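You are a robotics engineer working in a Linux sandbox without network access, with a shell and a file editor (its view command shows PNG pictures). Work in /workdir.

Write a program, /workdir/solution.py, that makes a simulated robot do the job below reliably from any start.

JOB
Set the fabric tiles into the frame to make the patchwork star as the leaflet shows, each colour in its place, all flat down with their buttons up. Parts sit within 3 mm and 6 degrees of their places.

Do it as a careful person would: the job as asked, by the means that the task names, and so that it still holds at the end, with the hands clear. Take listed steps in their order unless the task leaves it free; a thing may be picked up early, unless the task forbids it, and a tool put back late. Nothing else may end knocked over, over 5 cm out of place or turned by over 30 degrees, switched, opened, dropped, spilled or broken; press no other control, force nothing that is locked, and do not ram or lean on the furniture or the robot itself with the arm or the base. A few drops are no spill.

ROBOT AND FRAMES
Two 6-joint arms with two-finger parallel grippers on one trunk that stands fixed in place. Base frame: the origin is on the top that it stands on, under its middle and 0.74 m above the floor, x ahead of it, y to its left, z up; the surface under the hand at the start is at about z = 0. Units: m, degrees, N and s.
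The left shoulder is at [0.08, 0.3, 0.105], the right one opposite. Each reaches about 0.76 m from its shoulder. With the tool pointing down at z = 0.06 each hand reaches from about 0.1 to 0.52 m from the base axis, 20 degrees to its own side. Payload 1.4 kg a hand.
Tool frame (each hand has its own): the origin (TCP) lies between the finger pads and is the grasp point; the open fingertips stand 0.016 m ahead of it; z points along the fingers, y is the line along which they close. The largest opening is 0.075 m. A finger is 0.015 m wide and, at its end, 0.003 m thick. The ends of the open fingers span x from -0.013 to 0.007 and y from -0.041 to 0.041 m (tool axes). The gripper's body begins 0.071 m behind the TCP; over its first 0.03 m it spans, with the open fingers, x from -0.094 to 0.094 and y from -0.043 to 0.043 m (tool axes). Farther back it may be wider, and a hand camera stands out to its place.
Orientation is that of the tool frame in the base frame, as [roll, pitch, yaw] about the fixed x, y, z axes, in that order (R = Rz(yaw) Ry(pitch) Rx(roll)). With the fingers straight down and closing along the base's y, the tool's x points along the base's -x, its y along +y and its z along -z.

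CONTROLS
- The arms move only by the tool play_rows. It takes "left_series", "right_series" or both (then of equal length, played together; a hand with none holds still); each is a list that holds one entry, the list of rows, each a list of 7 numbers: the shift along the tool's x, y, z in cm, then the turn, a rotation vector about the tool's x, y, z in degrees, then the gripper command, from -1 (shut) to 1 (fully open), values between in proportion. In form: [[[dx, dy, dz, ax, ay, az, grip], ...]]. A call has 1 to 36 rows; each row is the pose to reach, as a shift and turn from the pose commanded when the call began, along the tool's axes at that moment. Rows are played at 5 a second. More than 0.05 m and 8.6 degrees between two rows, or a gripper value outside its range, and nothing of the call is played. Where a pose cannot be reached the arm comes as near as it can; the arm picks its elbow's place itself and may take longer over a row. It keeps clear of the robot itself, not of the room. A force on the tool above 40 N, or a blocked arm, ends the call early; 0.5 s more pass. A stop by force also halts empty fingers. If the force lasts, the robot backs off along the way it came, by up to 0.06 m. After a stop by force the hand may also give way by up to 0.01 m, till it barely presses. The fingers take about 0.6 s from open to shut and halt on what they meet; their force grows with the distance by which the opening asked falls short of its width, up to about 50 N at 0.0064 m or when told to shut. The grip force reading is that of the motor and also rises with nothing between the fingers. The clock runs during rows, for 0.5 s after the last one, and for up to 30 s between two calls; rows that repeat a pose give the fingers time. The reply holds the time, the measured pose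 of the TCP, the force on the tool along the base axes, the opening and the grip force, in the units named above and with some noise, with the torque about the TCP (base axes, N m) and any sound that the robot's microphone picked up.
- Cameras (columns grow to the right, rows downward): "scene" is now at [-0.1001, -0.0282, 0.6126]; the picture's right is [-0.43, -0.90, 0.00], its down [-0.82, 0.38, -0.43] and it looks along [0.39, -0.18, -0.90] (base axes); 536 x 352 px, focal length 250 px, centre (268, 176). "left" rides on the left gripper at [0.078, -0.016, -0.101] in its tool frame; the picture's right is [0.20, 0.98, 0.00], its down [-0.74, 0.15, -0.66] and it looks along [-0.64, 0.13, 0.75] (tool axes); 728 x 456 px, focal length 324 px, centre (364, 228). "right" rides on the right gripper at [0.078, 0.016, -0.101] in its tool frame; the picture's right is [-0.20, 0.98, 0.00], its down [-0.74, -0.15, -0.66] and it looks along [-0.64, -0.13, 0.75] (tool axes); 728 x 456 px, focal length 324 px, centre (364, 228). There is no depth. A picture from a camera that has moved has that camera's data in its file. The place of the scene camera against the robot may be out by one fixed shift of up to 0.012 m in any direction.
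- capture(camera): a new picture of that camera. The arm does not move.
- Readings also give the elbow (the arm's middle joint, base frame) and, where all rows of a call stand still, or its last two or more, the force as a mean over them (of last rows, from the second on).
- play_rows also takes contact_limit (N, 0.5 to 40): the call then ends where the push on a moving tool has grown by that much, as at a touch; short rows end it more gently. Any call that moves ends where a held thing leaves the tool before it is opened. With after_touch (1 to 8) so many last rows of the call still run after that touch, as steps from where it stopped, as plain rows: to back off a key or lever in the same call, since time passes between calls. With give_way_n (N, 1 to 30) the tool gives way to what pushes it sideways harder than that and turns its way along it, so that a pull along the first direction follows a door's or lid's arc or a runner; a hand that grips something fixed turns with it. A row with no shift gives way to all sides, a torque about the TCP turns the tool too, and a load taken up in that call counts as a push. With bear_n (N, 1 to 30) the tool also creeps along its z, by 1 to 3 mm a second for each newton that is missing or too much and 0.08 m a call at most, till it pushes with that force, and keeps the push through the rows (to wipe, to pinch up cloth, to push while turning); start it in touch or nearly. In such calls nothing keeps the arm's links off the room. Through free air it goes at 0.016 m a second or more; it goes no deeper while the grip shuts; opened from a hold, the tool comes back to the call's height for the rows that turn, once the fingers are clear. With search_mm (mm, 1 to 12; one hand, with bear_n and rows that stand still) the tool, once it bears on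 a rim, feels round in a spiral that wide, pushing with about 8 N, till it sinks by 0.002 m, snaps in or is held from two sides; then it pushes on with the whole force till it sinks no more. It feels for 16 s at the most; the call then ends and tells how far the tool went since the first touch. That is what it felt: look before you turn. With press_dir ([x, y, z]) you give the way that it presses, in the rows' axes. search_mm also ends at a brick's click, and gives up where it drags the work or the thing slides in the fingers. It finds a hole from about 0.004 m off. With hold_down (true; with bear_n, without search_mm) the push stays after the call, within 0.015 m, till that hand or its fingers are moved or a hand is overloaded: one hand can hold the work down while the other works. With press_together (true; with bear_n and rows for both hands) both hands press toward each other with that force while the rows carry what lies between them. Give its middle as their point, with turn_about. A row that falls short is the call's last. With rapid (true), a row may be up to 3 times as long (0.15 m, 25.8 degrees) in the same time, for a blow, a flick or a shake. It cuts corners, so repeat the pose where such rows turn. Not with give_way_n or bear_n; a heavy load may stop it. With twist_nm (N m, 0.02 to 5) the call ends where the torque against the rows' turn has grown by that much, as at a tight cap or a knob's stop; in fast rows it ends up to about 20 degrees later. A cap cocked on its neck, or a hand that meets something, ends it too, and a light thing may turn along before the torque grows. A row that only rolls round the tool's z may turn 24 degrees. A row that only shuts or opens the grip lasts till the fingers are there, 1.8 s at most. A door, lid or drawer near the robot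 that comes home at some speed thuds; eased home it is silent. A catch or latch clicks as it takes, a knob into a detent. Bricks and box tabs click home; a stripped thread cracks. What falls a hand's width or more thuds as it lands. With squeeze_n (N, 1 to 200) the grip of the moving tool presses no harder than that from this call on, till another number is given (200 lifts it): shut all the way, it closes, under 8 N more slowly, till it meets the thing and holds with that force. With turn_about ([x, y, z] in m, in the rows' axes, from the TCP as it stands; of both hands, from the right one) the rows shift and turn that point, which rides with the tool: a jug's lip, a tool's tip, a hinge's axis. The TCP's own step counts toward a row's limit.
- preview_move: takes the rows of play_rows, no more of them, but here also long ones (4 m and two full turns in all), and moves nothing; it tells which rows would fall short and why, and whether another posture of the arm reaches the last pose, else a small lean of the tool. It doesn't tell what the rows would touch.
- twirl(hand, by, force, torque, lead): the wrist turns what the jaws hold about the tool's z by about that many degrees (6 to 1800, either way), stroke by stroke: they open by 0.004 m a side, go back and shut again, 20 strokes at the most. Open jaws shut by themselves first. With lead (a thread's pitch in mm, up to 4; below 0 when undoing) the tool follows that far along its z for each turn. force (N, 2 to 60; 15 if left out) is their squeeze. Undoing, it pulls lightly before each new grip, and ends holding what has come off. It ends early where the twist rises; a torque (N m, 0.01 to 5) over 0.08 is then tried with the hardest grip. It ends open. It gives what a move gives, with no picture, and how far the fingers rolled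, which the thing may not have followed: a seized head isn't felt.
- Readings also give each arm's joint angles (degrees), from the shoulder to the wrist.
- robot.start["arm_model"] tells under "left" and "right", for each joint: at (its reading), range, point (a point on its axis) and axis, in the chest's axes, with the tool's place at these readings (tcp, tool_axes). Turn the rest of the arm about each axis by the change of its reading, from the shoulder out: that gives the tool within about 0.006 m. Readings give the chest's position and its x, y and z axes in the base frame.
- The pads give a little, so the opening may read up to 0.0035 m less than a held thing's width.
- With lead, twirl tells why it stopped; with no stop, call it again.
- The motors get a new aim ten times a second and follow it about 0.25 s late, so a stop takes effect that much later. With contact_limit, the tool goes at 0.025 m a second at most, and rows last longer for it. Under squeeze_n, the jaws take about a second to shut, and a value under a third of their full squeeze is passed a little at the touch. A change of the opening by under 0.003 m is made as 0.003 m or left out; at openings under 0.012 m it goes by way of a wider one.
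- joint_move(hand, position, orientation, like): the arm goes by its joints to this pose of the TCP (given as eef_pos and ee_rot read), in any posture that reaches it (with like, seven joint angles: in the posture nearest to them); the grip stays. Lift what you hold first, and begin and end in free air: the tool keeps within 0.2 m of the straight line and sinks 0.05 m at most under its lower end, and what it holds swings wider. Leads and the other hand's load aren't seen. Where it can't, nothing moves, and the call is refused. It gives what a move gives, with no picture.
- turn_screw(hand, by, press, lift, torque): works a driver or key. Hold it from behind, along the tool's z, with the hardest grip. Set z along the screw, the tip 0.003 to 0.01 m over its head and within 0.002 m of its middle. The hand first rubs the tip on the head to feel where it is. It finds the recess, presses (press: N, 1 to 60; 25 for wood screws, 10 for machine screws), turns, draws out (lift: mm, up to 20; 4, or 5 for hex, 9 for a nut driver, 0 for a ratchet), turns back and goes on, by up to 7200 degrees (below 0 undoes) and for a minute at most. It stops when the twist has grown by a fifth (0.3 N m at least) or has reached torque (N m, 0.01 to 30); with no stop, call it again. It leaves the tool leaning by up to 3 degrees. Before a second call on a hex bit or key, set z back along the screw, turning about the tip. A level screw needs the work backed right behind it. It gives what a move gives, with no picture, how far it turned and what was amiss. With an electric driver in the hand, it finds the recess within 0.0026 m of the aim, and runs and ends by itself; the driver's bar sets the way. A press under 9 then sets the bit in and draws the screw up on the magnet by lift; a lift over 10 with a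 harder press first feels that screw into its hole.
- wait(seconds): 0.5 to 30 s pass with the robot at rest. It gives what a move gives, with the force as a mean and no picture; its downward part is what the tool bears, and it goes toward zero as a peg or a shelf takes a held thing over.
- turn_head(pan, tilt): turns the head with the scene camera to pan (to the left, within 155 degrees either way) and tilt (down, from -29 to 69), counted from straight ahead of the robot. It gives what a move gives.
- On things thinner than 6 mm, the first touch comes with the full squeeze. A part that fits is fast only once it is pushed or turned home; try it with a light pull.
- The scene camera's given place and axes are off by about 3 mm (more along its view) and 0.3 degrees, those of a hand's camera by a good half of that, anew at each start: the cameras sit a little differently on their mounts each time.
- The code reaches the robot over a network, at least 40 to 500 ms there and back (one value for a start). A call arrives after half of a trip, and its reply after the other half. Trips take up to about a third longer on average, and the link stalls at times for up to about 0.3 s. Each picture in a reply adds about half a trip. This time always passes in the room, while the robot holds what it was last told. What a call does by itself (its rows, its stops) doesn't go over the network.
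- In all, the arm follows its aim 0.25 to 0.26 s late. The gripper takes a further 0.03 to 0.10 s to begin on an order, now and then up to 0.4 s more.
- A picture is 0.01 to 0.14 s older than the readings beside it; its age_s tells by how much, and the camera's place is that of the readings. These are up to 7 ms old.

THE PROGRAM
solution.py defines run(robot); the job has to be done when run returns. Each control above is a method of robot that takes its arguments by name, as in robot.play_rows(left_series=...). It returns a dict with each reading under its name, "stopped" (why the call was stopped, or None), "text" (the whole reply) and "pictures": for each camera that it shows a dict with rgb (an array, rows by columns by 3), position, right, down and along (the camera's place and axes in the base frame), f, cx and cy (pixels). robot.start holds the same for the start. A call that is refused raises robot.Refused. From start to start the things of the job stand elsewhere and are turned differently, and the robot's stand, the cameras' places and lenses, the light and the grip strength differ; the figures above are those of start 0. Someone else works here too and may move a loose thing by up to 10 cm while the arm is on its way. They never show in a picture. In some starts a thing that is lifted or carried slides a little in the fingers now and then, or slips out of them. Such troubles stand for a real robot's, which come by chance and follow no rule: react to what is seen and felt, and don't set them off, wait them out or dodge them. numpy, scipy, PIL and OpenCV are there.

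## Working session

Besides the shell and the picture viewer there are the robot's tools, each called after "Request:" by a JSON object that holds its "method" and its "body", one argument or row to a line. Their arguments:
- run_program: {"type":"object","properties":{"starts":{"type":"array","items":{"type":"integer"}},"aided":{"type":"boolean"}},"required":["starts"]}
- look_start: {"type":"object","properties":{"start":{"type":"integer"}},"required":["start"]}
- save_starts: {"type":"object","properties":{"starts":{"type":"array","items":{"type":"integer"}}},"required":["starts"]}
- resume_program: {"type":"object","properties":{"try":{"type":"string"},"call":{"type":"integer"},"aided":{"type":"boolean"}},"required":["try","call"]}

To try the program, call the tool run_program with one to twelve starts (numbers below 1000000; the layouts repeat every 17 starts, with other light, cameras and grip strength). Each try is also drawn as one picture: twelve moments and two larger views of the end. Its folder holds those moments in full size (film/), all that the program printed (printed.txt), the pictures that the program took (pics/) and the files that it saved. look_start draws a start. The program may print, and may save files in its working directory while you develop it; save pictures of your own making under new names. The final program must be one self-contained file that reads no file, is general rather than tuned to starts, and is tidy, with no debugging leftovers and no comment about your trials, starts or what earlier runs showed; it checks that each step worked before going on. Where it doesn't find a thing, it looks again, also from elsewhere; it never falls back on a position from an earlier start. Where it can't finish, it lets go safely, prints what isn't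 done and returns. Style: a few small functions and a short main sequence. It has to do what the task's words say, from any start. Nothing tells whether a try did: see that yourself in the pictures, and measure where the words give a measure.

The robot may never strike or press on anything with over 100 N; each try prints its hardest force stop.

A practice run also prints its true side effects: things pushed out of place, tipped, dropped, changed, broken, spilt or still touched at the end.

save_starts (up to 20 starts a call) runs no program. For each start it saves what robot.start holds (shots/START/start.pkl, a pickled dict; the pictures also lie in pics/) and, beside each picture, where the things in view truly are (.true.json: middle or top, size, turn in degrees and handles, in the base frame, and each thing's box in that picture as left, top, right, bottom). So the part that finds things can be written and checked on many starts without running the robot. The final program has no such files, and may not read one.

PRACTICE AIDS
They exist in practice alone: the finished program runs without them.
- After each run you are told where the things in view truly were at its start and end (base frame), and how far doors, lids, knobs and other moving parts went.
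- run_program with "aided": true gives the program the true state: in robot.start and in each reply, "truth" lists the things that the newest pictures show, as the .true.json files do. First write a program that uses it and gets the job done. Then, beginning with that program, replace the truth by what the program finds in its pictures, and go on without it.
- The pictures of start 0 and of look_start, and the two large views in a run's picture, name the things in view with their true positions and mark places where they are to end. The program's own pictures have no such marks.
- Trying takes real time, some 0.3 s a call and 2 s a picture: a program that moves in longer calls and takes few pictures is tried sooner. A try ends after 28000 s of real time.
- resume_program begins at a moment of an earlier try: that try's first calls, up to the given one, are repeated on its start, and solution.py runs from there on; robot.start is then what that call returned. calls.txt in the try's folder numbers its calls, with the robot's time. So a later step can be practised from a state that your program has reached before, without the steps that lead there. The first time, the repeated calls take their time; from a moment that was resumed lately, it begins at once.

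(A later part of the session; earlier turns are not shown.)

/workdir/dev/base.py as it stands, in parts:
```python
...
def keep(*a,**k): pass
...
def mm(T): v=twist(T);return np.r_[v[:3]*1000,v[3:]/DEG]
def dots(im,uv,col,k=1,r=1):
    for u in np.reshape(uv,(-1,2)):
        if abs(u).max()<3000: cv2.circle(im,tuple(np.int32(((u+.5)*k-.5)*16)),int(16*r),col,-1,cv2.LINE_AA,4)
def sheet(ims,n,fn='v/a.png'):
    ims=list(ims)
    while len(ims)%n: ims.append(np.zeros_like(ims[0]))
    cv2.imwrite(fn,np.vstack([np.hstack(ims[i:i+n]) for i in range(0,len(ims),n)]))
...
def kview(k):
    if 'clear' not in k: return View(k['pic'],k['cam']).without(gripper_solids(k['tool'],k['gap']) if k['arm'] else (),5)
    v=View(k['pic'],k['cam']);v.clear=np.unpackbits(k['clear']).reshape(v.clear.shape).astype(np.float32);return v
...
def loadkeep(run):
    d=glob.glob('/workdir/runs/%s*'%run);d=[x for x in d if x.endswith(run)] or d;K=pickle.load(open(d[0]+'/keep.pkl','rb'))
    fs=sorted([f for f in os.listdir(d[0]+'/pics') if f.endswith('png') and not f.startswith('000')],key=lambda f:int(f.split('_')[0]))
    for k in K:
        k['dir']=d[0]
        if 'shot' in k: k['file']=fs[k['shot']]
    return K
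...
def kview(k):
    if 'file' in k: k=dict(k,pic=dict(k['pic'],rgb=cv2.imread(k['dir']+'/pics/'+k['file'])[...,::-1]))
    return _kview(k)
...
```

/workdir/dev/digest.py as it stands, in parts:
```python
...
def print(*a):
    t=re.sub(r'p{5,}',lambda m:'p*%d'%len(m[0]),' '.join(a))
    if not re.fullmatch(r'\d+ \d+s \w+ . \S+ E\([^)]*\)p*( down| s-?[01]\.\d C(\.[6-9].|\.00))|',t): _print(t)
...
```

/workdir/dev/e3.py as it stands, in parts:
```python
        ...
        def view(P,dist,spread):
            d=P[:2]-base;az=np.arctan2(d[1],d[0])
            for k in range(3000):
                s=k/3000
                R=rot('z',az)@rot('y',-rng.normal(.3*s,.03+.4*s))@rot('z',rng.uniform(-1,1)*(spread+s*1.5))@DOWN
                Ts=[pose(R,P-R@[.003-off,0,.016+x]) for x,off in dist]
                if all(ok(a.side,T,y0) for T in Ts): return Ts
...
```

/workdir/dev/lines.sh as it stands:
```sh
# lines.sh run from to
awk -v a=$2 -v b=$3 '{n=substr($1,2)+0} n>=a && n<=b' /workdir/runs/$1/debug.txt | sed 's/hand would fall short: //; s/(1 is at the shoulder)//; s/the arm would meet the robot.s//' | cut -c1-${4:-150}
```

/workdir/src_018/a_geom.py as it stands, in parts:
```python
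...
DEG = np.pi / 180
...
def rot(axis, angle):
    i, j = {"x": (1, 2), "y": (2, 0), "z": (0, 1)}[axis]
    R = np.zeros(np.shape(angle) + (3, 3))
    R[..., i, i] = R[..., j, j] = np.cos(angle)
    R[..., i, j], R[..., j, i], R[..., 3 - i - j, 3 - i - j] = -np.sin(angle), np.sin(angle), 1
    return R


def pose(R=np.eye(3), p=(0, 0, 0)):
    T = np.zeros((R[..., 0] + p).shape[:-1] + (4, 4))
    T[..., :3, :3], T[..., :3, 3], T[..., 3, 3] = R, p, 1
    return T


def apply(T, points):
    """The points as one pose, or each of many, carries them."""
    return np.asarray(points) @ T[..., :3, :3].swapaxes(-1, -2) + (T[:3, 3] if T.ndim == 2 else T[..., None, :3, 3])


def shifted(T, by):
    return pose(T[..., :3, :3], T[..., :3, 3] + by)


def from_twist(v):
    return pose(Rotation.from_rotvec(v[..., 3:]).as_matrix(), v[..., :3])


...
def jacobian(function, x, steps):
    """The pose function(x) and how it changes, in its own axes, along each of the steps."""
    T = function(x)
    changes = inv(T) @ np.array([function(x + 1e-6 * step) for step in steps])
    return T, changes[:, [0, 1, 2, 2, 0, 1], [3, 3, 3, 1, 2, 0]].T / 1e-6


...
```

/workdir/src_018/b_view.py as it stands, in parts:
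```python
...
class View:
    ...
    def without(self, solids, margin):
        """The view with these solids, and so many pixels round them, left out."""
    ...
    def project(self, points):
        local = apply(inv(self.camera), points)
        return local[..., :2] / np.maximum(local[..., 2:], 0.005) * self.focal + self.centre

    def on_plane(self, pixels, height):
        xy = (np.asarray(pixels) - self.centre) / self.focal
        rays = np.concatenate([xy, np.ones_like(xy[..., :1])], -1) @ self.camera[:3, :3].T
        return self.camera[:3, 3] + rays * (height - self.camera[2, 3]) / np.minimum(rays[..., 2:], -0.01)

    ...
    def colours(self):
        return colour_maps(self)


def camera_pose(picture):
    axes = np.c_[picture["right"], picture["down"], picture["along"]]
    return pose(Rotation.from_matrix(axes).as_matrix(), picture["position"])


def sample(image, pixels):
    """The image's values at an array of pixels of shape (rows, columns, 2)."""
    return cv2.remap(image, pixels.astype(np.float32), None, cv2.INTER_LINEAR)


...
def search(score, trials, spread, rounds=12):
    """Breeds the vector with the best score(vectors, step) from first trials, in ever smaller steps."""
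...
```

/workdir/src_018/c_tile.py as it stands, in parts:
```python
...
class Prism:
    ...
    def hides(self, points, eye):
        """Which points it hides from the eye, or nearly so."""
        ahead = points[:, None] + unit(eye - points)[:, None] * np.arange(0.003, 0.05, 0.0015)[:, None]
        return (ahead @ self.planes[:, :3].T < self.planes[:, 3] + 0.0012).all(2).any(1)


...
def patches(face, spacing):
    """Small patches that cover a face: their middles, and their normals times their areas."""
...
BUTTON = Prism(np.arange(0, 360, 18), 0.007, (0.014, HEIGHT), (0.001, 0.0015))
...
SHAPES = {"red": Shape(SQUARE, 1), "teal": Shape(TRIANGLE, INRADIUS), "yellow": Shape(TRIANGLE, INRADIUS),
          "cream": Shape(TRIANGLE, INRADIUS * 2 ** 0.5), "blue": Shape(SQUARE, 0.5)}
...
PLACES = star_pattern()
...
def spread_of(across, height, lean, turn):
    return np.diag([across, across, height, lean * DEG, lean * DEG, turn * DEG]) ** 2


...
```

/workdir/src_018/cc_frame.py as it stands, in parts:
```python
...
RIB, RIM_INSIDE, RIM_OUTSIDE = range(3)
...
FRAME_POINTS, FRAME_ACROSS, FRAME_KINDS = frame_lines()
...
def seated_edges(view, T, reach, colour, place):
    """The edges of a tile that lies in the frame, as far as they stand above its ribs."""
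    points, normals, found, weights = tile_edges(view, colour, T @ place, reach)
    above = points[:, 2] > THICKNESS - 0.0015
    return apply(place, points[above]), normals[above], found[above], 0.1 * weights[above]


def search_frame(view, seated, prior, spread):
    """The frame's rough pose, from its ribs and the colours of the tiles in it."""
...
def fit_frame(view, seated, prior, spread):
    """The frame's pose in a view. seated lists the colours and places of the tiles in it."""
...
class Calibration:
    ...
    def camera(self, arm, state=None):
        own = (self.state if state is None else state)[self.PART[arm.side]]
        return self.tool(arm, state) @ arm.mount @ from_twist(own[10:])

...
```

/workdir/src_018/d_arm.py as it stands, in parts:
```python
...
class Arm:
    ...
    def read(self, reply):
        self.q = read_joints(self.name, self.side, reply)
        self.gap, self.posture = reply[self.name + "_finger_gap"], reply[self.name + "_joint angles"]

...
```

View /workdir/v/a.png

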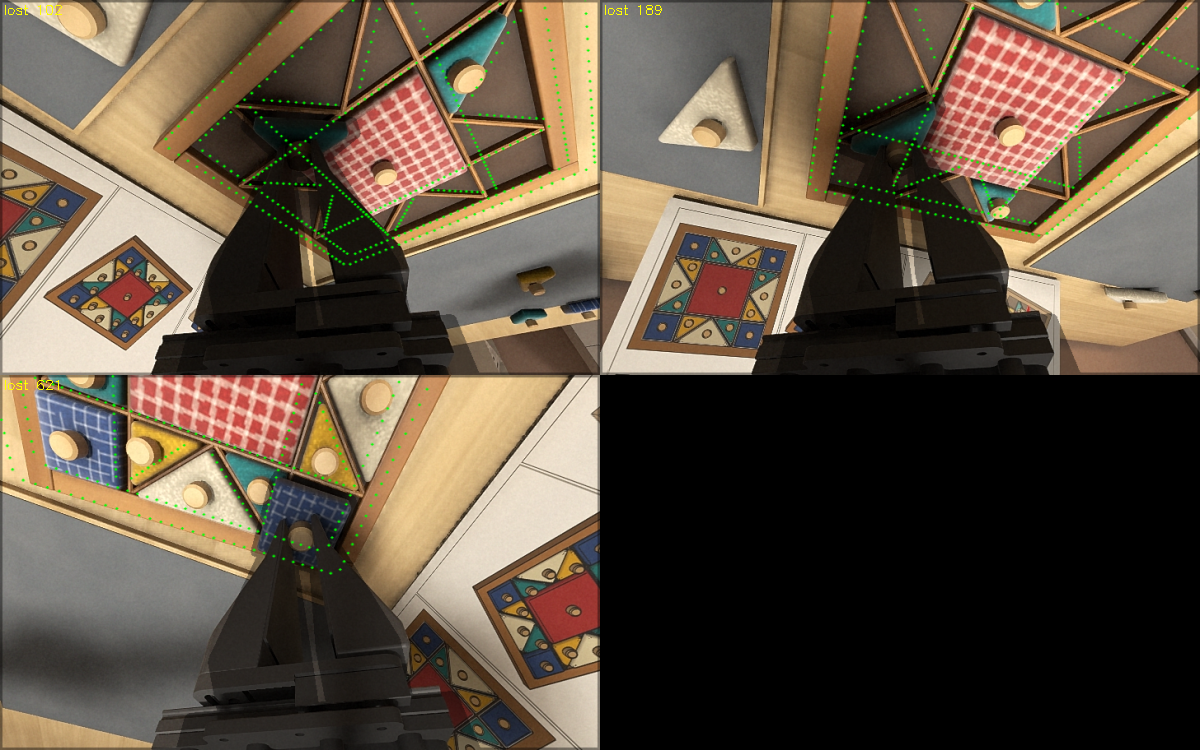

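```bash
cd /workdir && cat dev/base.py | head -60; sed -n 98,106p runs/019_start24/calls.txt | cut -c1-200; sh dev/lines.sh 019_start24 87 104; cat > /tmp/t.py <<'EOF'
exec(open('/workdir/dev/base.py').read())
import json
K=pickle.load(open('/workdir/runs/019_start24/keep.pkl','rb'))
fs=sorted(glob.glob('/workdir/runs/019_start24/pics/*[te].json'))
print(fs[:5],len(fs))
for k in K:
    if k['tag']=='lost':
        print(k['n'],k['shot'],k['cam'].round(3),[ (t['centre'],t['yaw'],t['tilt']) for t in k['truth'] if 'frame' in t['name']])
EOF
python3 /tmp/t.py
```

```text
import glob,pickle,time,sys
for _f in sorted(glob.glob('/workdir/src/*.py')): exec(compile(open(_f).read(),_f,'exec'))
np.set_printoptions(precision=2,suppress=True,linewidth=170)
class A0: pass
def debug(*a): pass
def keep(*a,**k): pass
def fake(l,mount=None):
    a=A0();a.name=l['arm'];a.side=1 if a.name=='left' else -1
    r=l['r'] if 'r' in l else l['rs'][2]
    a.q=read_joints(a.name,a.side,r);a.aim=inverse(a.side,l['cmd']);a.gap=r[a.name+'_finger_gap']
    a.mount=mount if mount is not None else inv(forward(a.side,a.q))@camera_pose(l['pic'])
    return a
def mm(T): v=twist(T);return np.r_[v[:3]*1000,v[3:]/DEG]
def dots(im,uv,col,k=1,r=1):
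    for u in np.reshape(uv,(-1,2)):
        if abs(u).max()<3000: cv2.circle(im,tuple(np.int32(((u+.5)*k-.5)*16)),int(16*r),col,-1,cv2.LINE_AA,4)
def sheet(ims,n,fn='v/a.png'):
    ims=list(ims)
    while len(ims)%n: ims.append(np.zeros_like(ims[0]))
    cv2.imwrite(fn,np.vstack([np.hstack(ims[i:i+n]) for i in range(0,len(ims),n)]))
def truepose(t):
    h=t['size'][0]/2;n=t['name'];off=0
    if 'triangle' in n: off=-h+((.046 if 'small' in n else .06505)*INRADIUS-.002)
    return pose(rot('z',t['yaw']*DEG),t['centre'])@pose(p=(off,off,-.012))
def kview(k):
    if 'clear' not in k: return View(k['pic'],k['cam']).without(gripper_solids(k['tool'],k['gap']) if k['arm'] else (),5)
    v=View(k['pic'],k['cam']);v.clear=np.unpackbits(k['clear']).reshape(v.clear.shape).astype(np.float32);return v
def overlay(v,col,T,half=70,size=390,F=None,txt='',gamma=.75):
    c=v.project(apply(T,SHAPES[col].middle));z=size/(2*half)
    M=np.array([[z,0,(half-c[0])*z],[0,z,(half-c[1])*z]])
    im=cv2.warpAffine((255*(v.rgb[...,::-1]/255)**gamma).astype(np.uint8),M,(size,size),flags=cv2.INTER_CUBIC)
    d=lambda P,col:dots(im,v.project(P)*z+M[:,2],col,1,.9)
    for a,b in ((SHAPES[col],BUTTON),(BUTTON,SHAPES[col])):
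        P,n,cr,up=visible_edges(v,T,a,b);d(apply(T,P[~cr]),(255,255,255));d(apply(T,P[cr]),(255,0,255))
    if F is not None: d(apply(F,FRAME_POINTS),(0,255,0))
    cv2.putText(im,txt,(3,14),0,.45,(0,255,255),1);return im
import os
if os.path.exists('/workdir/v/a.png'): os.remove('/workdir/v/a.png')
def loadkeep(run):
    d=glob.glob('/workdir/runs/%s*'%run);d=[x for x in d if x.endswith(run)] or d;K=pickle.load(open(d[0]+'/keep.pkl','rb'))
    fs=sorted([f for f in os.listdir(d[0]+'/pics') if f.endswith('png') and not f.startswith('000')],key=lambda f:int(f.split('_')[0]))
    for k in K:
        k['dir']=d[0]
        if 'shot' in k: k['file']=fs[k['shot']]
    return K
_kview=kview
def kview(k):
    if 'file' in k: k=dict(k,pic=dict(k['pic'],rgb=cv2.imread(k['dir']+'/pics/'+k['file'])[...,::-1]))
    return _kview(k)
_NAMES=dict(red='large square',blue='small square',cream='large tri',teal='small tri',yellow='small tri')
def true_in_view(k,v,T=None):
    """true tile pose in the view's (calibrated) axes, by way of the frame"""
    T=k['T'] if T is None else T
    fs=[t for t in k['truth'] or [] if 'frame' in t['name']];ts=[t for t in k['truth'] or [] if t['name'].startswith(_NAMES[k['col']])]
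    if not fs or not ts: return None
    v=v.without([apply(T,SHAPES[k['col']].hull)],4)
    F,_,fits=fit_frame(v,[],k['F'],spread_of(.0015,.0015,.5,.5))
    y=fs[0]['yaw']*DEG;y+=np.pi/2*round((np.arctan2(F[1,0],F[0,0])-y)/(np.pi/2))
    G=F@inv(pose(rot('z',y),[*fs[0]['centre'][:2],0]))
    t=min(ts,key=lambda t:norm((G@truepose(t)-T)[:3,3]));X=G@truepose(t)
98 180.7 s play_rows
99 181.1 s capture
100 187.0 s play_rows
101 189.3 s play_rows
102 189.8 s capture
103 191.6 s play_rows
104 197.2 s play_rows
105 198.3 s joint_move
106 198.7 s capture
[87 158] frame 0.85 of 344 [0.23 0.79 0.1  0.03 0.07 0.26]
[87 158] CHECK 0.97 0.68 38 [ 0.32 -1.96 -0.06 -3.93  2.99  0.06] vs true [-0.  -0.5  0. ] yaw 0 tilt 0/0 F[0.369, 0.084] 4.0
[87 158] ===== teal right [ 0.3  -0.14  0.02]
[92 168] examine ['33 0.86 0.84 2'] vs true [-13.   -5.8  -5.5] yaw -2 tilt 2/0
[93 168] grasp 5.0 [ 33.64  11.51  21.96 -41.47  -0.65 -11.81] 0.05871159386517805 14.999999999999972
[96 174] refit 0.92 0.85 vs true [-12.6  -5.4  -3.6] yaw -2 tilt 1/0
[96 174] align [-1.14  0.9   4.28  0.17 -0.22 -0.17] [ 0.4   0.8   0.57 -0.59 -0.64  0.41]
[97 178] touch 23.3 got 13.8 [-0.4   0.09 -9.53 -0.05  0.02 -0.08] [0.2, 0.2, 10.0]
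[99 181] load 0.80 0.67 19 [0.77 0.15 0.06] [ 0.01 -0.1   1.55] 0.0131
[99 181] seat 3 0.364045974863875 [ 46.41  53.65 -46.29 -17.23   0.92  17.55]
[102 189] load 0.71 0.55 12 [-0.2   0.11  0.06] [-0.01 -0.08  0.16] 0.0131
[102 189] load 0.68 0.57 12 [-0.87 -0.02  1.13] [-0.01  0.27  0.26] 0.0131
[102 189] frame 0.34 of 337 [-1.09 -1.07  0.06  0.1  -0.   -0.28]
[102 189] TROUBLE the frame isn't where it was
['/workdir/runs/019_start24/pics/000_left.json', '/workdir/runs/019_start24/pics/000_right.json', '/workdir/runs/019_start24/pics/000_scene.json', '/workdir/runs/019_start24/pics/008_scene.json', '/workdir/runs/019_start24/pics/013_left.json'] 230
102 28 [[-0.79  0.44  0.42  0.35]
 [ 0.61  0.55  0.57 -0.05]
 [ 0.02  0.71 -0.7   0.16]
 [ 0.    0.    0.    1.  ]] [([0.369, 0.084, 0.009], 4.0, 0)]
189 50 [[-0.36  0.66  0.66  0.32]
 [ 0.93  0.24  0.26 -0.01]
 [ 0.02  0.71 -0.7   0.16]
 [ 0.    0.    0.    1.  ]] [([0.369, 0.084, 0.009], 4.0, 0)]
621 173 [[ 0.94  0.32  0.14  0.42]
 [ 0.34 -0.8  -0.49  0.07]
 [-0.04  0.51 -0.86  0.17]
 [ 0.    0.    0.    1.  ]] [([0.369, 0.084, 0.009], 4.0, 0)]
```

```bash
cd /workdir && cat > /tmp/t.py <<'EOF'
exec(open('/workdir/dev/base.py').read())
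import json
for run in ('019_start24','019_start22','018_start16'):
  K=loadkeep(run);R=pickle.load(open(K[0]['dir']+'/rec.pkl','rb'))
  for k in K:
    if k['tag']=='lost' or (run=='019_start22' and k['n']==583):
        j=json.load(open(k['dir']+'/pics/'+k['file'][:-3]+'json'))
        print(run,k['n'],k['file'],{a:b for a,b in j.items() if a not in('right','down','along')} if k['n']==102 else j.get('age_s'))
        try: print(mm(inv(k['cam'])@camera_pose(j)))
        except Exception as e: print(j)
        for r in R:
            if k['n']-2<=r[0]<=k['n']: print('  ',r[0],r[1],r[3][-1]/DEG,r[4]/DEG)
EOF
python3 /tmp/t.py
```

```text
019_start24 102 128_right.png {'position': [0.341, -0.0317, 0.1528], 'f': 323.9, 'cx': 364.0, 'cy': 228.0, 'age_s': 0.022}
[15.31  6.18 11.64 -5.23 -0.76 -1.03]
   100 -1 [ 46.99  58.28 -58.81  -7.65   1.47  18.09] [ 46.83  57.5  -58.4   -8.31   1.1   17.71]
   101 -1 [ 46.79  54.   -54.55 -10.59   0.42  18.05] [ 46.57  56.03 -55.51  -9.73   1.08  17.6 ]
019_start24 189 226_right.png 0.047
[19.98 -0.69  4.6  -4.98  1.13  0.92]
   187 -1 [ 45.22  59.38 -60.96  -6.73  -2.04 -12.57] [ 45.04  57.46 -59.12  -8.4   -1.69 -12.29]
   188 -1 [ 45.04  54.87 -56.25  -9.9   -2.06 -11.53] [ 44.76  57.09 -57.49  -8.97  -1.51 -12.03]
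019_start24 621 677_right.png 0.017
[  5.32 -13.   -16.8    0.72   4.67   2.  ]
   619 -1 [ 33.28  53.95 -47.46  -9.9    9.83 -91.22] [ 33.21  52.38 -47.21  -9.8   10.39 -90.68]
   620 -1 [ 33.15  50.59 -44.83 -12.04   9.92 -90.22] [ 32.84  52.45 -45.79 -11.31  10.5  -90.7 ]
019_start22 583 634_right.png 0.031
[-7.35  3.26  1.42 -2.39 -0.32 -1.1 ]
   581 -1 [ 44.    53.66 -54.93 -17.8   15.34  46.22] [ 43.9   54.8  -54.91 -17.21  14.8   45.8 ]
   582 -1 [ 43.83  52.66 -51.27 -20.44  14.23  46.17] [ 43.39  54.31 -51.57 -19.77  14.92  45.5 ]
019_start22 601 652_right.png 0.038
[-7.14  4.21  2.92 -2.51  0.16 -1.25]
   600 -1 [ 38.82  51.4  -47.33 -26.06  24.2   45.67] [ 38.3   47.52 -41.28 -30.4   24.89  46.19]
018_start16 490 538_left.png 0.045
[ 9.37 -2.83 -4.55  2.58 -0.96  0.22]
   488 1 [-24.81  38.67 -21.81 -12.33   0.74 -22.04] [-24.91  37.59 -21.89 -12.29   0.19 -21.52]
   489 1 [-23.87  38.55 -20.08 -14.05  -0.34 -20.99] [-24.29  37.69 -20.7  -13.41   0.1  -21.49]
```

```bash
cd /workdir && cat > /tmp/t.py <<'EOF'
exec(open('/workdir/dev/base.py').read())
import json
def seated_at(K,n):
    s={}
    for k in K:
        if k['tag']=='check' and k['n']<n: s[(k['col'],tuple(k['S'][:2,3].round(3)))]=(k['col'],k['S'])
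    return list(s.values())
ims=[]
for run in ('019_start24','019_start22','018_start16'):
  K=loadkeep(run)
  for k in K:
    if k['tag']=='lost' or (run=='019_start22' and k['n']==583):
        v=kview(k)
        if k['tag']=='over': v=v.without([apply(k['T'],SHAPES[k['col']].hull)],4)
        best=max((fit_frame(v,seated_at(K,k['n']),k['F'],spread_of(s,s,a,a)) for s,a in((.003,.7),(.006,1),(.01,2))),key=lambda r:r[2].mean())
        print(run,k['n'],best[2].mean().round(2),mm(inv(k['F'])@best[0]),'cam',mm(inv(v.camera)@k['F']@inv(best[0])@v.camera), (k['F']@inv(best[0])@v.camera-v.camera)[:3,3]*1000)
        im=v.rgb[...,::-1].astype(np.uint8).copy();dots(im,v.project(apply(best[0],FRAME_POINTS)),(0,255,0));ims.append(cv2.resize(im,None,fx=.7,fy=.7,interpolation=cv2.INTER_AREA))
sheet(ims,3)
EOF
OMP_NUM_THREADS=1 python3 /tmp/t.py
```

```text
019_start24 102 0.84 [ 8.24 -1.41  0.42 -0.05 -0.13 -0.31] cam [ 6.24 -3.11 -2.27  0.05  0.3  -0.13] [-7.27  0.8  -0.45]
019_start24 189 0.76 [10.97 -1.25  0.45  0.09 -0.42 -0.22] cam [ 4.22 -6.03 -6.14  0.43  0.18 -0.12] [-9.55  0.88  0.11]
019_start24 621 0.67 [ 8.39 -1.9  -1.99 -0.88  0.18 -0.16] cam [-8.76 -1.02 -2.4   0.78  0.48  0.06] [-8.87 -1.02  1.94]
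019_start22 583 0.54 [ 0.1   2.55  0.99  0.26  0.19 -0.05] cam [ 0.17 -1.48 -1.43  0.23 -0.08 -0.21] [-0.55 -1.9  -0.59]
019_start22 601 0.54 [ 1.72 -2.83  0.45  0.3   1.44 -0.17] cam [ 5.3   1.99  2.47  0.1  -0.29 -1.45] [-4.5   3.87  1.7 ]
018_start16 490 0.48 [-1.29  1.55  0.02 -1.79  0.23 -1.53] cam [-6.89  3.51 -1.43  0.78  2.23 -0.11] [-2.31 -6.73  3.37]
```

View /workdir/v/a.png

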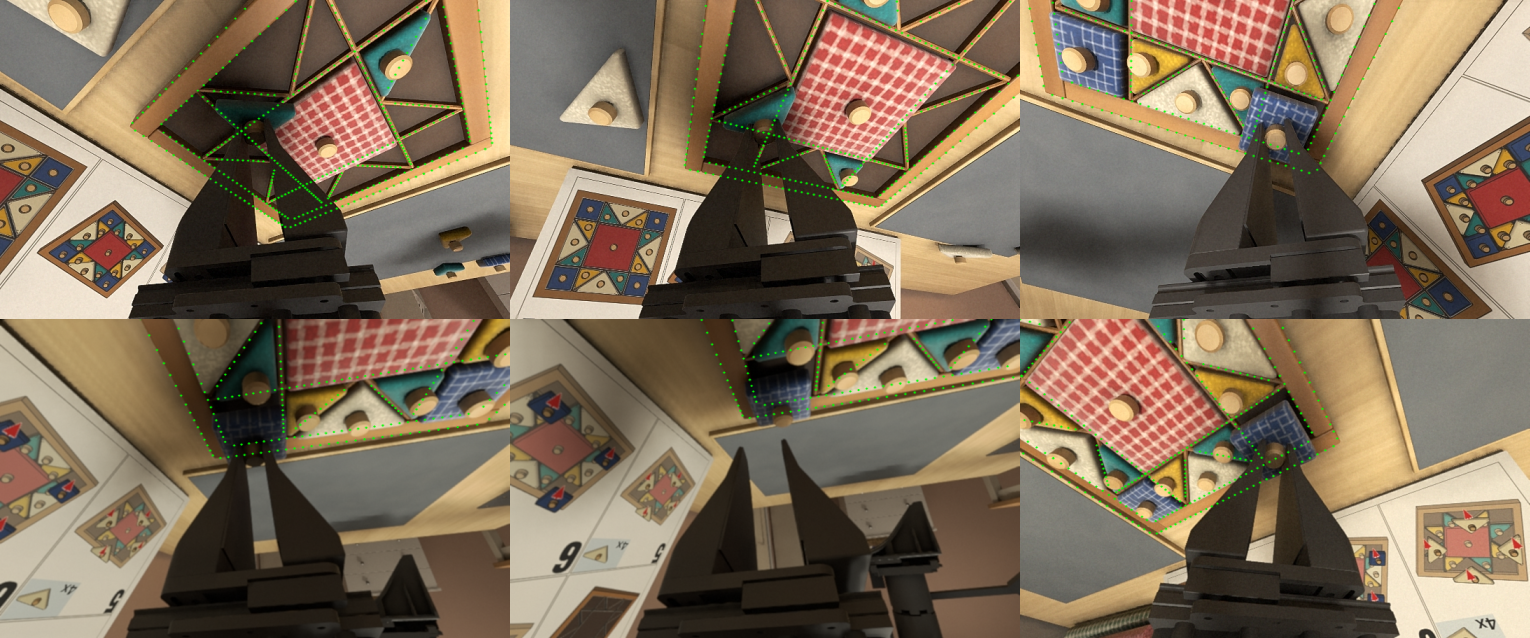

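```bash
cd /workdir; cat dev/frames.py; sed -n 60,80p dev/base.py; cat dev/edit.py
```

```text
exec(open('/workdir/dev/base.py').read())
def frame_set(runs=(16,4,14,8,1,12),pre='017_start'):
    out=[]
    for r in runs:
        K=loadkeep(pre+str(r));filled=[];held=None
        for k in K:
            if k['tag']=='shut': held=k
            if k['tag']=='check':
                filled.append((k['col'],k['S']))
            if k['tag'] in('over','check','lost','frame'):
                k['filled']=list(filled);k['run']=r
                if k['tag']=='lost' and k['n'] in (552,594): k['col']=held['col'];k['T']=k['cam']@inv(held['cam'])@held['T'];k['tag']='over'
                out.append(k)
    return out
    t=min(ts,key=lambda t:norm((G@truepose(t)-T)[:3,3]));X=G@truepose(t)
    X=min((X@s for s in SHAPES[k['col']].turns),key=lambda X:norm(X-T))
    return (X,t['tilt']) if norm((X-T)[:3,3])<.015 else None
def edit(fn,*pairs):
    s=open('/workdir/src/'+fn).read()
    for a,b in pairs:
        assert s.count(a)==1,(fn,a,s.count(a))
        s=s.replace(a,b)
    open('/workdir/src/'+fn,'w').write(s)
def swap(fn,start,end,new):
    s=open('/workdir/src/'+fn).read();i=s.index(start);j=s.index(end,i) if end else len(s)
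    open('/workdir/src/'+fn,'w').write(s[:i]+new+s[j:])
```

```bash
cd /workdir && cat > dev/fset.py <<'EOF'
exec(open('/workdir/dev/base.py').read())
def seated_at(K,n):
    s={}
    for k in K:
        if k['tag']=='check' and k['n']<=n: s[(k['col'],tuple(k['S'][:2,3].round(3)))]=(k['col'],k['S'])
    return list(s.values())
def fview(k):
    v=kview(k)
    return v.without([apply(k['T'],SHAPES[k['col']].hull)],4) if k['tag']=='over' else v
if __name__=='__main__' and 'make' in sys.argv:
    out=[];rs=np.random.default_rng(0)
    for run in sorted(glob.glob('/workdir/runs/01[89]_*')):
        K=loadkeep(run.split('/')[-1])
        ks=[k for k in K if k['tag'] in('over','check')]
        for k in ks: k['seated']=seated_at(K,k['n']);k.pop('truth')
        w=np.array([(1+3*(len(k['seated'])>11))*(2 if k['tag']=='over' else 1) for k in ks],float)
        for i in rs.choice(len(ks),12,False,w/w.sum()):
            k=ks[i];T,_,fits=fit_frame(fview(k),k['seated'],k['F'],spread_of(.0015,.0015,.4,.4))
            if fits.mean()>.6: k['ref']=T;k['share']=fits.mean();out.append(k)
            else: print(run,k['n'],fits.mean())
    pickle.dump(out,open('/workdir/dev/FS.pkl','wb'));print(len(out),np.percentile([k['share'] for k in out],[5,25,50]))
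EOF
OMP_NUM_THREADS=1 timeout 500 python3 dev/fset.py make
cat > dev/ftest.py <<'EOF'
exec(open('/workdir/dev/fset.py').read())
for f in sys.argv[1:]:
    exec(open(f).read() if f.endswith('.py') else f)
FS=pickle.load(open('/workdir/dev/FS.pkl','rb'));rs=np.random.default_rng(3);res=[];t0=time.time()
for k in FS:
    v=fview(k);tip=v.on_plane([364.,200.],.02);A=inv(k['ref'])@pose(p=tip)
    J=jacobian(lambda x:A@from_twist(x)@inv(A),np.zeros(6),np.eye(6))[1]
    S=spread_of(.006,.003,.6,.6);prior=k['ref']@A@from_twist(rs.multivariate_normal(np.zeros(6),S))@inv(A)
    start=search_frame(v,k['seated'],prior,J@S@J.T)
    _sf=search_frame;search_frame=lambda *a:start
    T,_,fits=fit_frame(v,k['seated'],prior,J@S@J.T);search_frame=_sf
    e=lambda T:norm(apply(T@inv(k['ref']),tip)-tip)*1000
    res.append((len(k['seated']),e(start),e(T),fits.mean(),k['share']))
    if e(T)>2: print(k['dir'][-11:],k['n'],np.array(res[-1]))
res=np.array(res);print('bad',(res[:,2]>2).sum(),'of',len(res),'coarse',np.percentile(res[:,1],[50,90,97]),'fine',np.percentile(res[:,2],[50,90,97]),'t',(time.time()-t0)/len(res))
EOF
OMP_NUM_THREADS=1 timeout 500 python3 dev/ftest.py
```

```text
/workdir/runs/018_start16 490 0.43832020997375326
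/workdir/runs/019_start20 512 0.595
/workdir/runs/019_start22 700 0.553763440860215
/workdir/runs/019_start24 189 0.4583333333333333
/workdir/runs/019_start24 687 0.5092936802973977
115 [0.63 0.7  0.75]
018_start16 467 [15.   13.2  10.91  0.31  0.74]
bad 1 of 115 coarse [1.75 4.88 7.62] fine [0.18 0.53 0.82] t 0.4791894684667173
```

```bash
cd /workdir && cat > /tmp/s1.py <<'EOF'
WB,WC,WR=1.5,.5,1
def search_frame(view, seated, prior, spread):
    ridges = cv2.morphologyEx(np.log(view.brightness + 10), cv2.MORPH_TOPHAT, np.ones((13, 13)))
    fabric = sum(view.colours[colour] for colour in ("red", "blue", "teal", "yellow"))
    layers = [(WR*np.clip(ridges, 0, 0.6) * (1 - fabric), FRAME_POINTS[FRAME_KINDS == RIB][::2])]
    for colour in dict(seated):
        top = SHAPES[colour].patches[SHAPES[colour].patches[:, 5] > 0, :3][::3]
        places = [T for its, T in seated if its == colour]
        layers.append((WC * view.colours[colour], np.vstack([apply(T, top[~BUTTON.hides(top, apply(inv(prior @ T), view.camera[:3, 3]))]) for T in places])))
        layers.append((WB * view.colours["wood"], np.vstack([apply(T, BUTTON.corners.mean(0)) for T in places])))

    def score(twists, step):
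        blur, poses, total = 1.5 + 4.5 * step, prior @ from_twist(twists), 0
        for image, points in layers:
            image = cv2.GaussianBlur(image * view.clear, (0, 0), blur) - cv2.blur(image * view.clear, (int(10 * blur),) * 2)
            total = total + sample(image, view.project(apply(poses, points))).sum(1)
        return total

    trials = np.random.default_rng(1).multivariate_normal(np.zeros(6), spread, 5000, check_valid="ignore")
    return prior @ from_twist(search(score, trials, 0.5 ** 2 * spread))
EOF
cat > /tmp/s2.py <<'EOF'
WB,WC,WR=1,.3,1
def search_frame(view, seated, prior, spread):
    ridges = np.clip(cv2.morphologyEx(np.log(view.brightness + 10), cv2.MORPH_TOPHAT, np.ones((13, 13))), 0, 0.6)
    layers = [(WR*(ridges - cv2.blur(ridges, (31, 31))), FRAME_POINTS[FRAME_KINDS == RIB][::2])]
    for colour in dict(seated):
        top = SHAPES[colour].patches[SHAPES[colour].patches[:, 5] > 0, :3][::3]
        places = [T for its, T in seated if its == colour]
        layers.append((WC * (view.colours[colour] - 0.6), np.vstack([apply(T, top[~BUTTON.hides(top, apply(inv(prior @ T), view.camera[:3, 3]))]) for T in places])))
        layers.append((WB * (view.colours["wood"] - 0.6), np.vstack([apply(T, BUTTON.corners.mean(0)) for T in places])))

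    def score(twists, step):
        blur, poses, total = 1.5 + 4.5 * step, prior @ from_twist(twists), 0
        for image, points in layers:
            total = total + sample(cv2.GaussianBlur(image * view.clear, (0, 0), blur), view.project(apply(poses, points))).sum(1)
        return total

    trials = np.random.default_rng(1).multivariate_normal(np.zeros(6), spread, 5000, check_valid="ignore")
    return prior @ from_twist(search(score, trials, 0.5 ** 2 * spread))
EOF
(OMP_NUM_THREADS=1 timeout 500 python3 dev/ftest.py /tmp/s1.py > /tmp/o1 &  OMP_NUM_THREADS=1 timeout 500 python3 dev/ftest.py /tmp/s2.py > /tmp/o2; wait); cat /tmp/o1 /tmp/o2
```

```text
/018_start1 507 [14.   15.18  2.76  0.66  0.8 ]
018_start12 479 [12.   13.15  6.21  0.52  0.8 ]
018_start16 404 [13.    8.77  2.35  0.61  0.62]
/018_start8 559 [14.   11.63  3.23  0.55  0.69]
019_start20 458 [13.    9.43  3.22  0.47  0.63]
bad 5 of 115 coarse [ 3.22  8.3  11.28] fine [0.18 0.81 2.59] t 0.5148447016011114
018_start12 479 [12.   11.75  2.28  0.57  0.8 ]
bad 1 of 115 coarse [2.31 4.98 6.8 ] fine [0.15 0.59 1.21] t 0.4610652177230172
```

```bash
cd /workdir && cat > /tmp/t.py <<'EOF'
exec(open('/workdir/dev/base.py').read())
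for run,N in (('019_start24',200),('019_start22',600),('018_start16',500)):
  K=loadkeep(run);last=None;o=[]
  for k in K:
    if 'F' in k and k['n']<N and (last is None or norm(k['F']-last[0])>.004 or k['file'][-8:]!=last[1]):
        last=k['F'],k['file'][-8:];o.append('%d%s:%.1f,%.1f,%.1f'%(k['n'],k['file'].split('_')[1][0],*k['F'][:2,3]*1000,np.arctan2(k['F'][1,0],k['F'][0,0])/DEG))
  print(run,' '.join(o))
EOF
python3 /tmp/t.py
```

```text
019_start24 10l:364.6,78.4,4.9 13l:363.2,79.8,4.5 16l:365.6,81.5,3.2 27r:361.9,75.9,2.0 30r:363.0,77.6,2.3 55l:362.6,76.5,2.3 87l:362.1,76.8,2.6 102r:362.1,76.8,2.6 122l:362.0,76.6,2.4 139r:361.9,76.7,2.3 166l:362.2,76.8,2.4 189r:361.9,77.1,2.4
019_start22 10l:358.8,6.2,-0.7 13l:356.9,6.8,-0.1 16l:358.3,9.9,-1.5 27r:354.8,6.1,-2.2 30r:354.0,5.4,-2.4 33r:354.5,5.4,-2.2 57l:353.9,4.6,-2.2 106r:353.3,5.4,-2.2 169r:352.5,4.9,-2.4 239l:352.6,4.9,-2.4 265r:352.8,4.7,-2.3 292l:352.8,4.7,-2.4 343r:352.2,5.3,-2.3 400l:351.9,4.9,-2.3 450r:352.0,5.2,-2.4 476l:352.1,5.4,-2.4 524r:352.1,5.6,-2.3
018_start16 10l:345.4,84.0,-0.5 13l:349.4,80.4,-0.1 16l:350.8,79.0,0.0 27r:348.4,75.8,-0.7 30r:349.5,77.0,-0.3 55l:349.0,76.5,-0.4 83l:348.6,76.4,-0.1 106r:348.6,76.4,-0.1 114r:348.0,75.7,-0.4 131l:348.0,75.7,-0.4 201l:347.5,76.1,-0.2 248l:347.5,76.3,-0.4 294r:347.9,75.9,-0.3 347l:347.8,75.8,-0.4 384l:347.7,75.8,-0.2 425r:347.3,76.1,-0.2 467l:347.5,76.3,-0.2
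```

```bash
cd /workdir && cat > /tmp/t.py <<'EOF'
exec(open('/workdir/dev/fset.py').read())
ims=[]
for run,ns in (('019_start22',(583,594)),('018_start16',(490,)),('019_start24',(687,))):
  K=loadkeep(run)
  for k in K:
    if k['tag'] in('over','check') and k['n'] in ns:
        v=fview(k);se=seated_at(K,k['n']);tip=v.on_plane([364.,200.],.02);A=inv(k['F'])@pose(p=tip)
        J=jacobian(lambda x:A@from_twist(x)@inv(A),np.zeros(6),np.eye(6))[1]
        rs=[fit_frame(v,se,k['F'],J@spread_of(s,s/2,a,a)@J.T) for s,a in((.0005,.2),(.003,.5),(.006,.6),(.01,1))]
        rs+=[fit_frame(v,se,shifted(k['F'],[x,y,0]),spread_of(.0017,.001,.4,.4)) for x in np.arange(-.009,.01,.003) for y in np.arange(-.009,.01,.003)]
        print(run,k['n'],len(se),[round(r[2].mean(),2) for r in rs[:4]])
        best=max(rs,key=lambda r:r[2].mean());print('  ',best[2].mean(),mm(inv(A)@inv(k['F'])@best[0]@A))
        im=cv2.resize((255*(v.rgb[...,::-1]/255)**.8).astype(np.uint8),None,fx=1.5,fy=1.5);dots(im,v.project(apply(best[0],FRAME_POINTS)),(0,255,0),1.5)
        for c,S in se: dots(im,v.project(apply(best[0],seated_edges(v,best[0],2,c,S)[0])),(255,0,255),1.5)
        ims.append(im[:380])
sheet(ims[:1]+ims[2:],1)
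EOF
OMP_NUM_THREADS=1 python3 /tmp/t.py
```

```text
019_start22 583 16 [np.float64(0.53), np.float64(0.5), np.float64(0.51), np.float64(0.41)]
   0.5283687943262412 [0.16 2.28 1.43 0.31 0.08 0.04]
019_start22 594 16 [np.float64(0.52), np.float64(0.48), np.float64(0.51), np.float64(0.5)]
   0.5287769784172662 [-0.34  0.01  0.03 -0.11 -0.08 -0.15]
018_start16 490 16 [np.float64(0.36), np.float64(0.41), np.float64(0.43), np.float64(0.49)]
   0.48655913978494625 [ 0.01 -0.17 -1.71 -1.69  0.16 -1.46]
019_start24 687 14 [np.float64(0.65), np.float64(0.5), np.float64(0.5), np.float64(0.57)]
   0.6710526315789473 [ 0.57 -0.47  0.47 -0.56 -0.15 -0.26]
```

View /workdir/v/a.png

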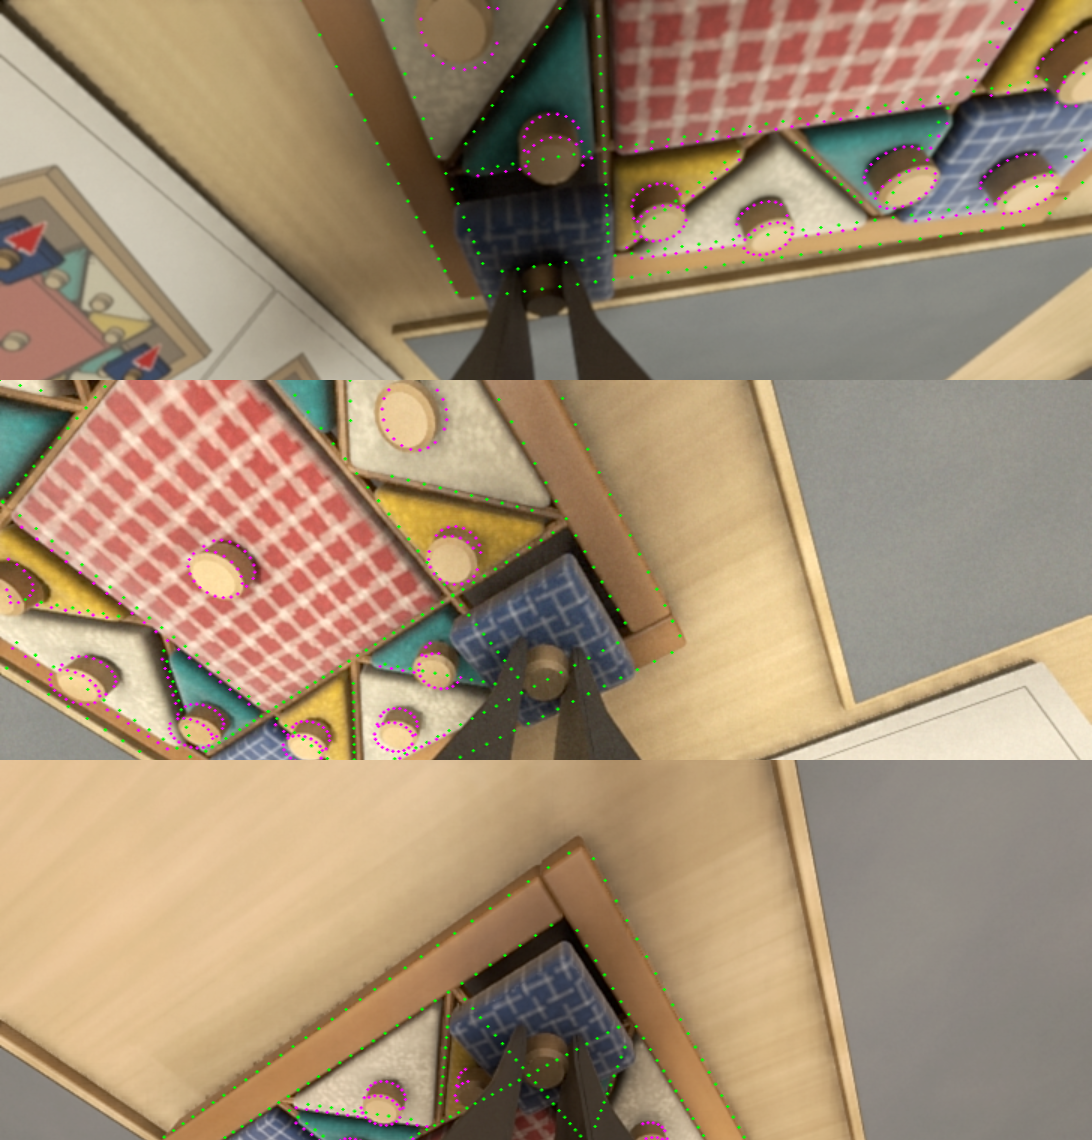

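```bash
cd /workdir && cat > /tmp/t.py <<'EOF'
exec(open('/workdir/dev/fset.py').read())
def agreement(view,T,seated):
    own,seen=0,1e-6
    for colour,places in PLACES.items():
        top=SHAPES[colour].patches[SHAPES[colour].patches[:,5]>0,:3]
        for place in places:
            full=any(np.allclose(place,S) for _,S in seated)
            px=view.project(apply(T@place,top*[.9,.9,full]))[None]
            c=sample(view.clear,px);own+=(c*sample(view.colours[colour if full else 'floor'],px)).sum();seen+=c.sum()
    return own/seen
FS=pickle.load(open('/workdir/dev/FS.pkl','rb'))[int(sys.argv[1])::2];rs=np.random.default_rng(3);res=[]
for k in FS:
    v=fview(k);tip=v.on_plane([364.,200.],.02);r=[len(k['seated']),k['share'],agreement(v,k['ref'],k['seated'])]
    a=rs.uniform(0,7);d=rs.uniform(.02,.1);prior=shifted(k['ref'],d*np.array([np.cos(a),np.sin(a),0]))@pose(rot('z',rs.normal()*5*DEG*rs.integers(2)))
    A=inv(prior)@pose(p=tip);J=jacobian(lambda x:A@from_twist(x)@inv(A),np.zeros(6),np.eye(6))[1]
    fits=[fit_frame(v,k['seated'],prior,J@S@J.T) for S in (spread_of(.0008,.0008,.2,.2),spread_of(.005,.003,.6,.6))]
    T,_,f=max(fits,key=lambda r:r[2].mean())
    res.append(r+[f.mean(),agreement(v,T,k['seated']),norm(apply(T@inv(k['ref']),tip)-tip)*1000,len(f)])
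np.save('/tmp/ag%s.npy'%sys.argv[1],res)
EOF
(OMP_NUM_THREADS=1 python3 /tmp/t.py 0 & OMP_NUM_THREADS=1 python3 /tmp/t.py 1; wait); python3 -c "
import numpy as np
np.set_printoptions(precision=2,suppress=True)
r=np.vstack([np.load('/tmp/ag%d.npy'%i) for i in (0,1)])
print(r[np.argsort(r[:,2])[:8],:3].T); print(np.percentile(r[:,2],[5,25,50,90]))
r=r[r[:,5]>4]
print(r[np.argsort(-r[:,3])[:10]][:,[0,3,4,5,6]].T);print(r[np.argsort(-r[:,4])[:10]][:,[0,3,4,5,6]].T)
"
```

```text
[[14.    9.   12.   12.   14.   16.   10.   16.  ]
 [ 0.73  0.72  0.8   0.8   0.8   0.75  0.8   0.72]
 [ 0.56  0.57  0.57  0.58  0.59  0.59  0.59  0.6 ]]
[0.59 0.64 0.65 0.74]
[[ 12.    16.     2.     2.     1.    13.     4.    17.    12.    12.  ]
 [  0.54   0.46   0.46   0.42   0.37   0.36   0.35   0.35   0.35   0.34]
 [  0.59   0.62   0.26   0.43   0.42   0.37   0.35   0.55   0.02   0.03]
 [  4.26   8.66  67.72  54.67  34.74  18.21  38.18  21.1   65.07  84.85]
 [445.   387.   143.   280.   292.   191.   367.   575.   122.   303.  ]]
[[ 15.    16.    17.    12.    17.    17.     5.     0.    17.    16.  ]
 [  0.27   0.46   0.29   0.54   0.3    0.35   0.24   0.17   0.25   0.26]
 [  0.62   0.62   0.59   0.59   0.58   0.55   0.54   0.45   0.44   0.43]
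 [  9.24   8.66  10.2    4.26  12.31  21.1   22.92  44.78  15.64  25.68]
 [332.   387.   593.   445.   389.   575.   286.   233.   591.   600.  ]]
```

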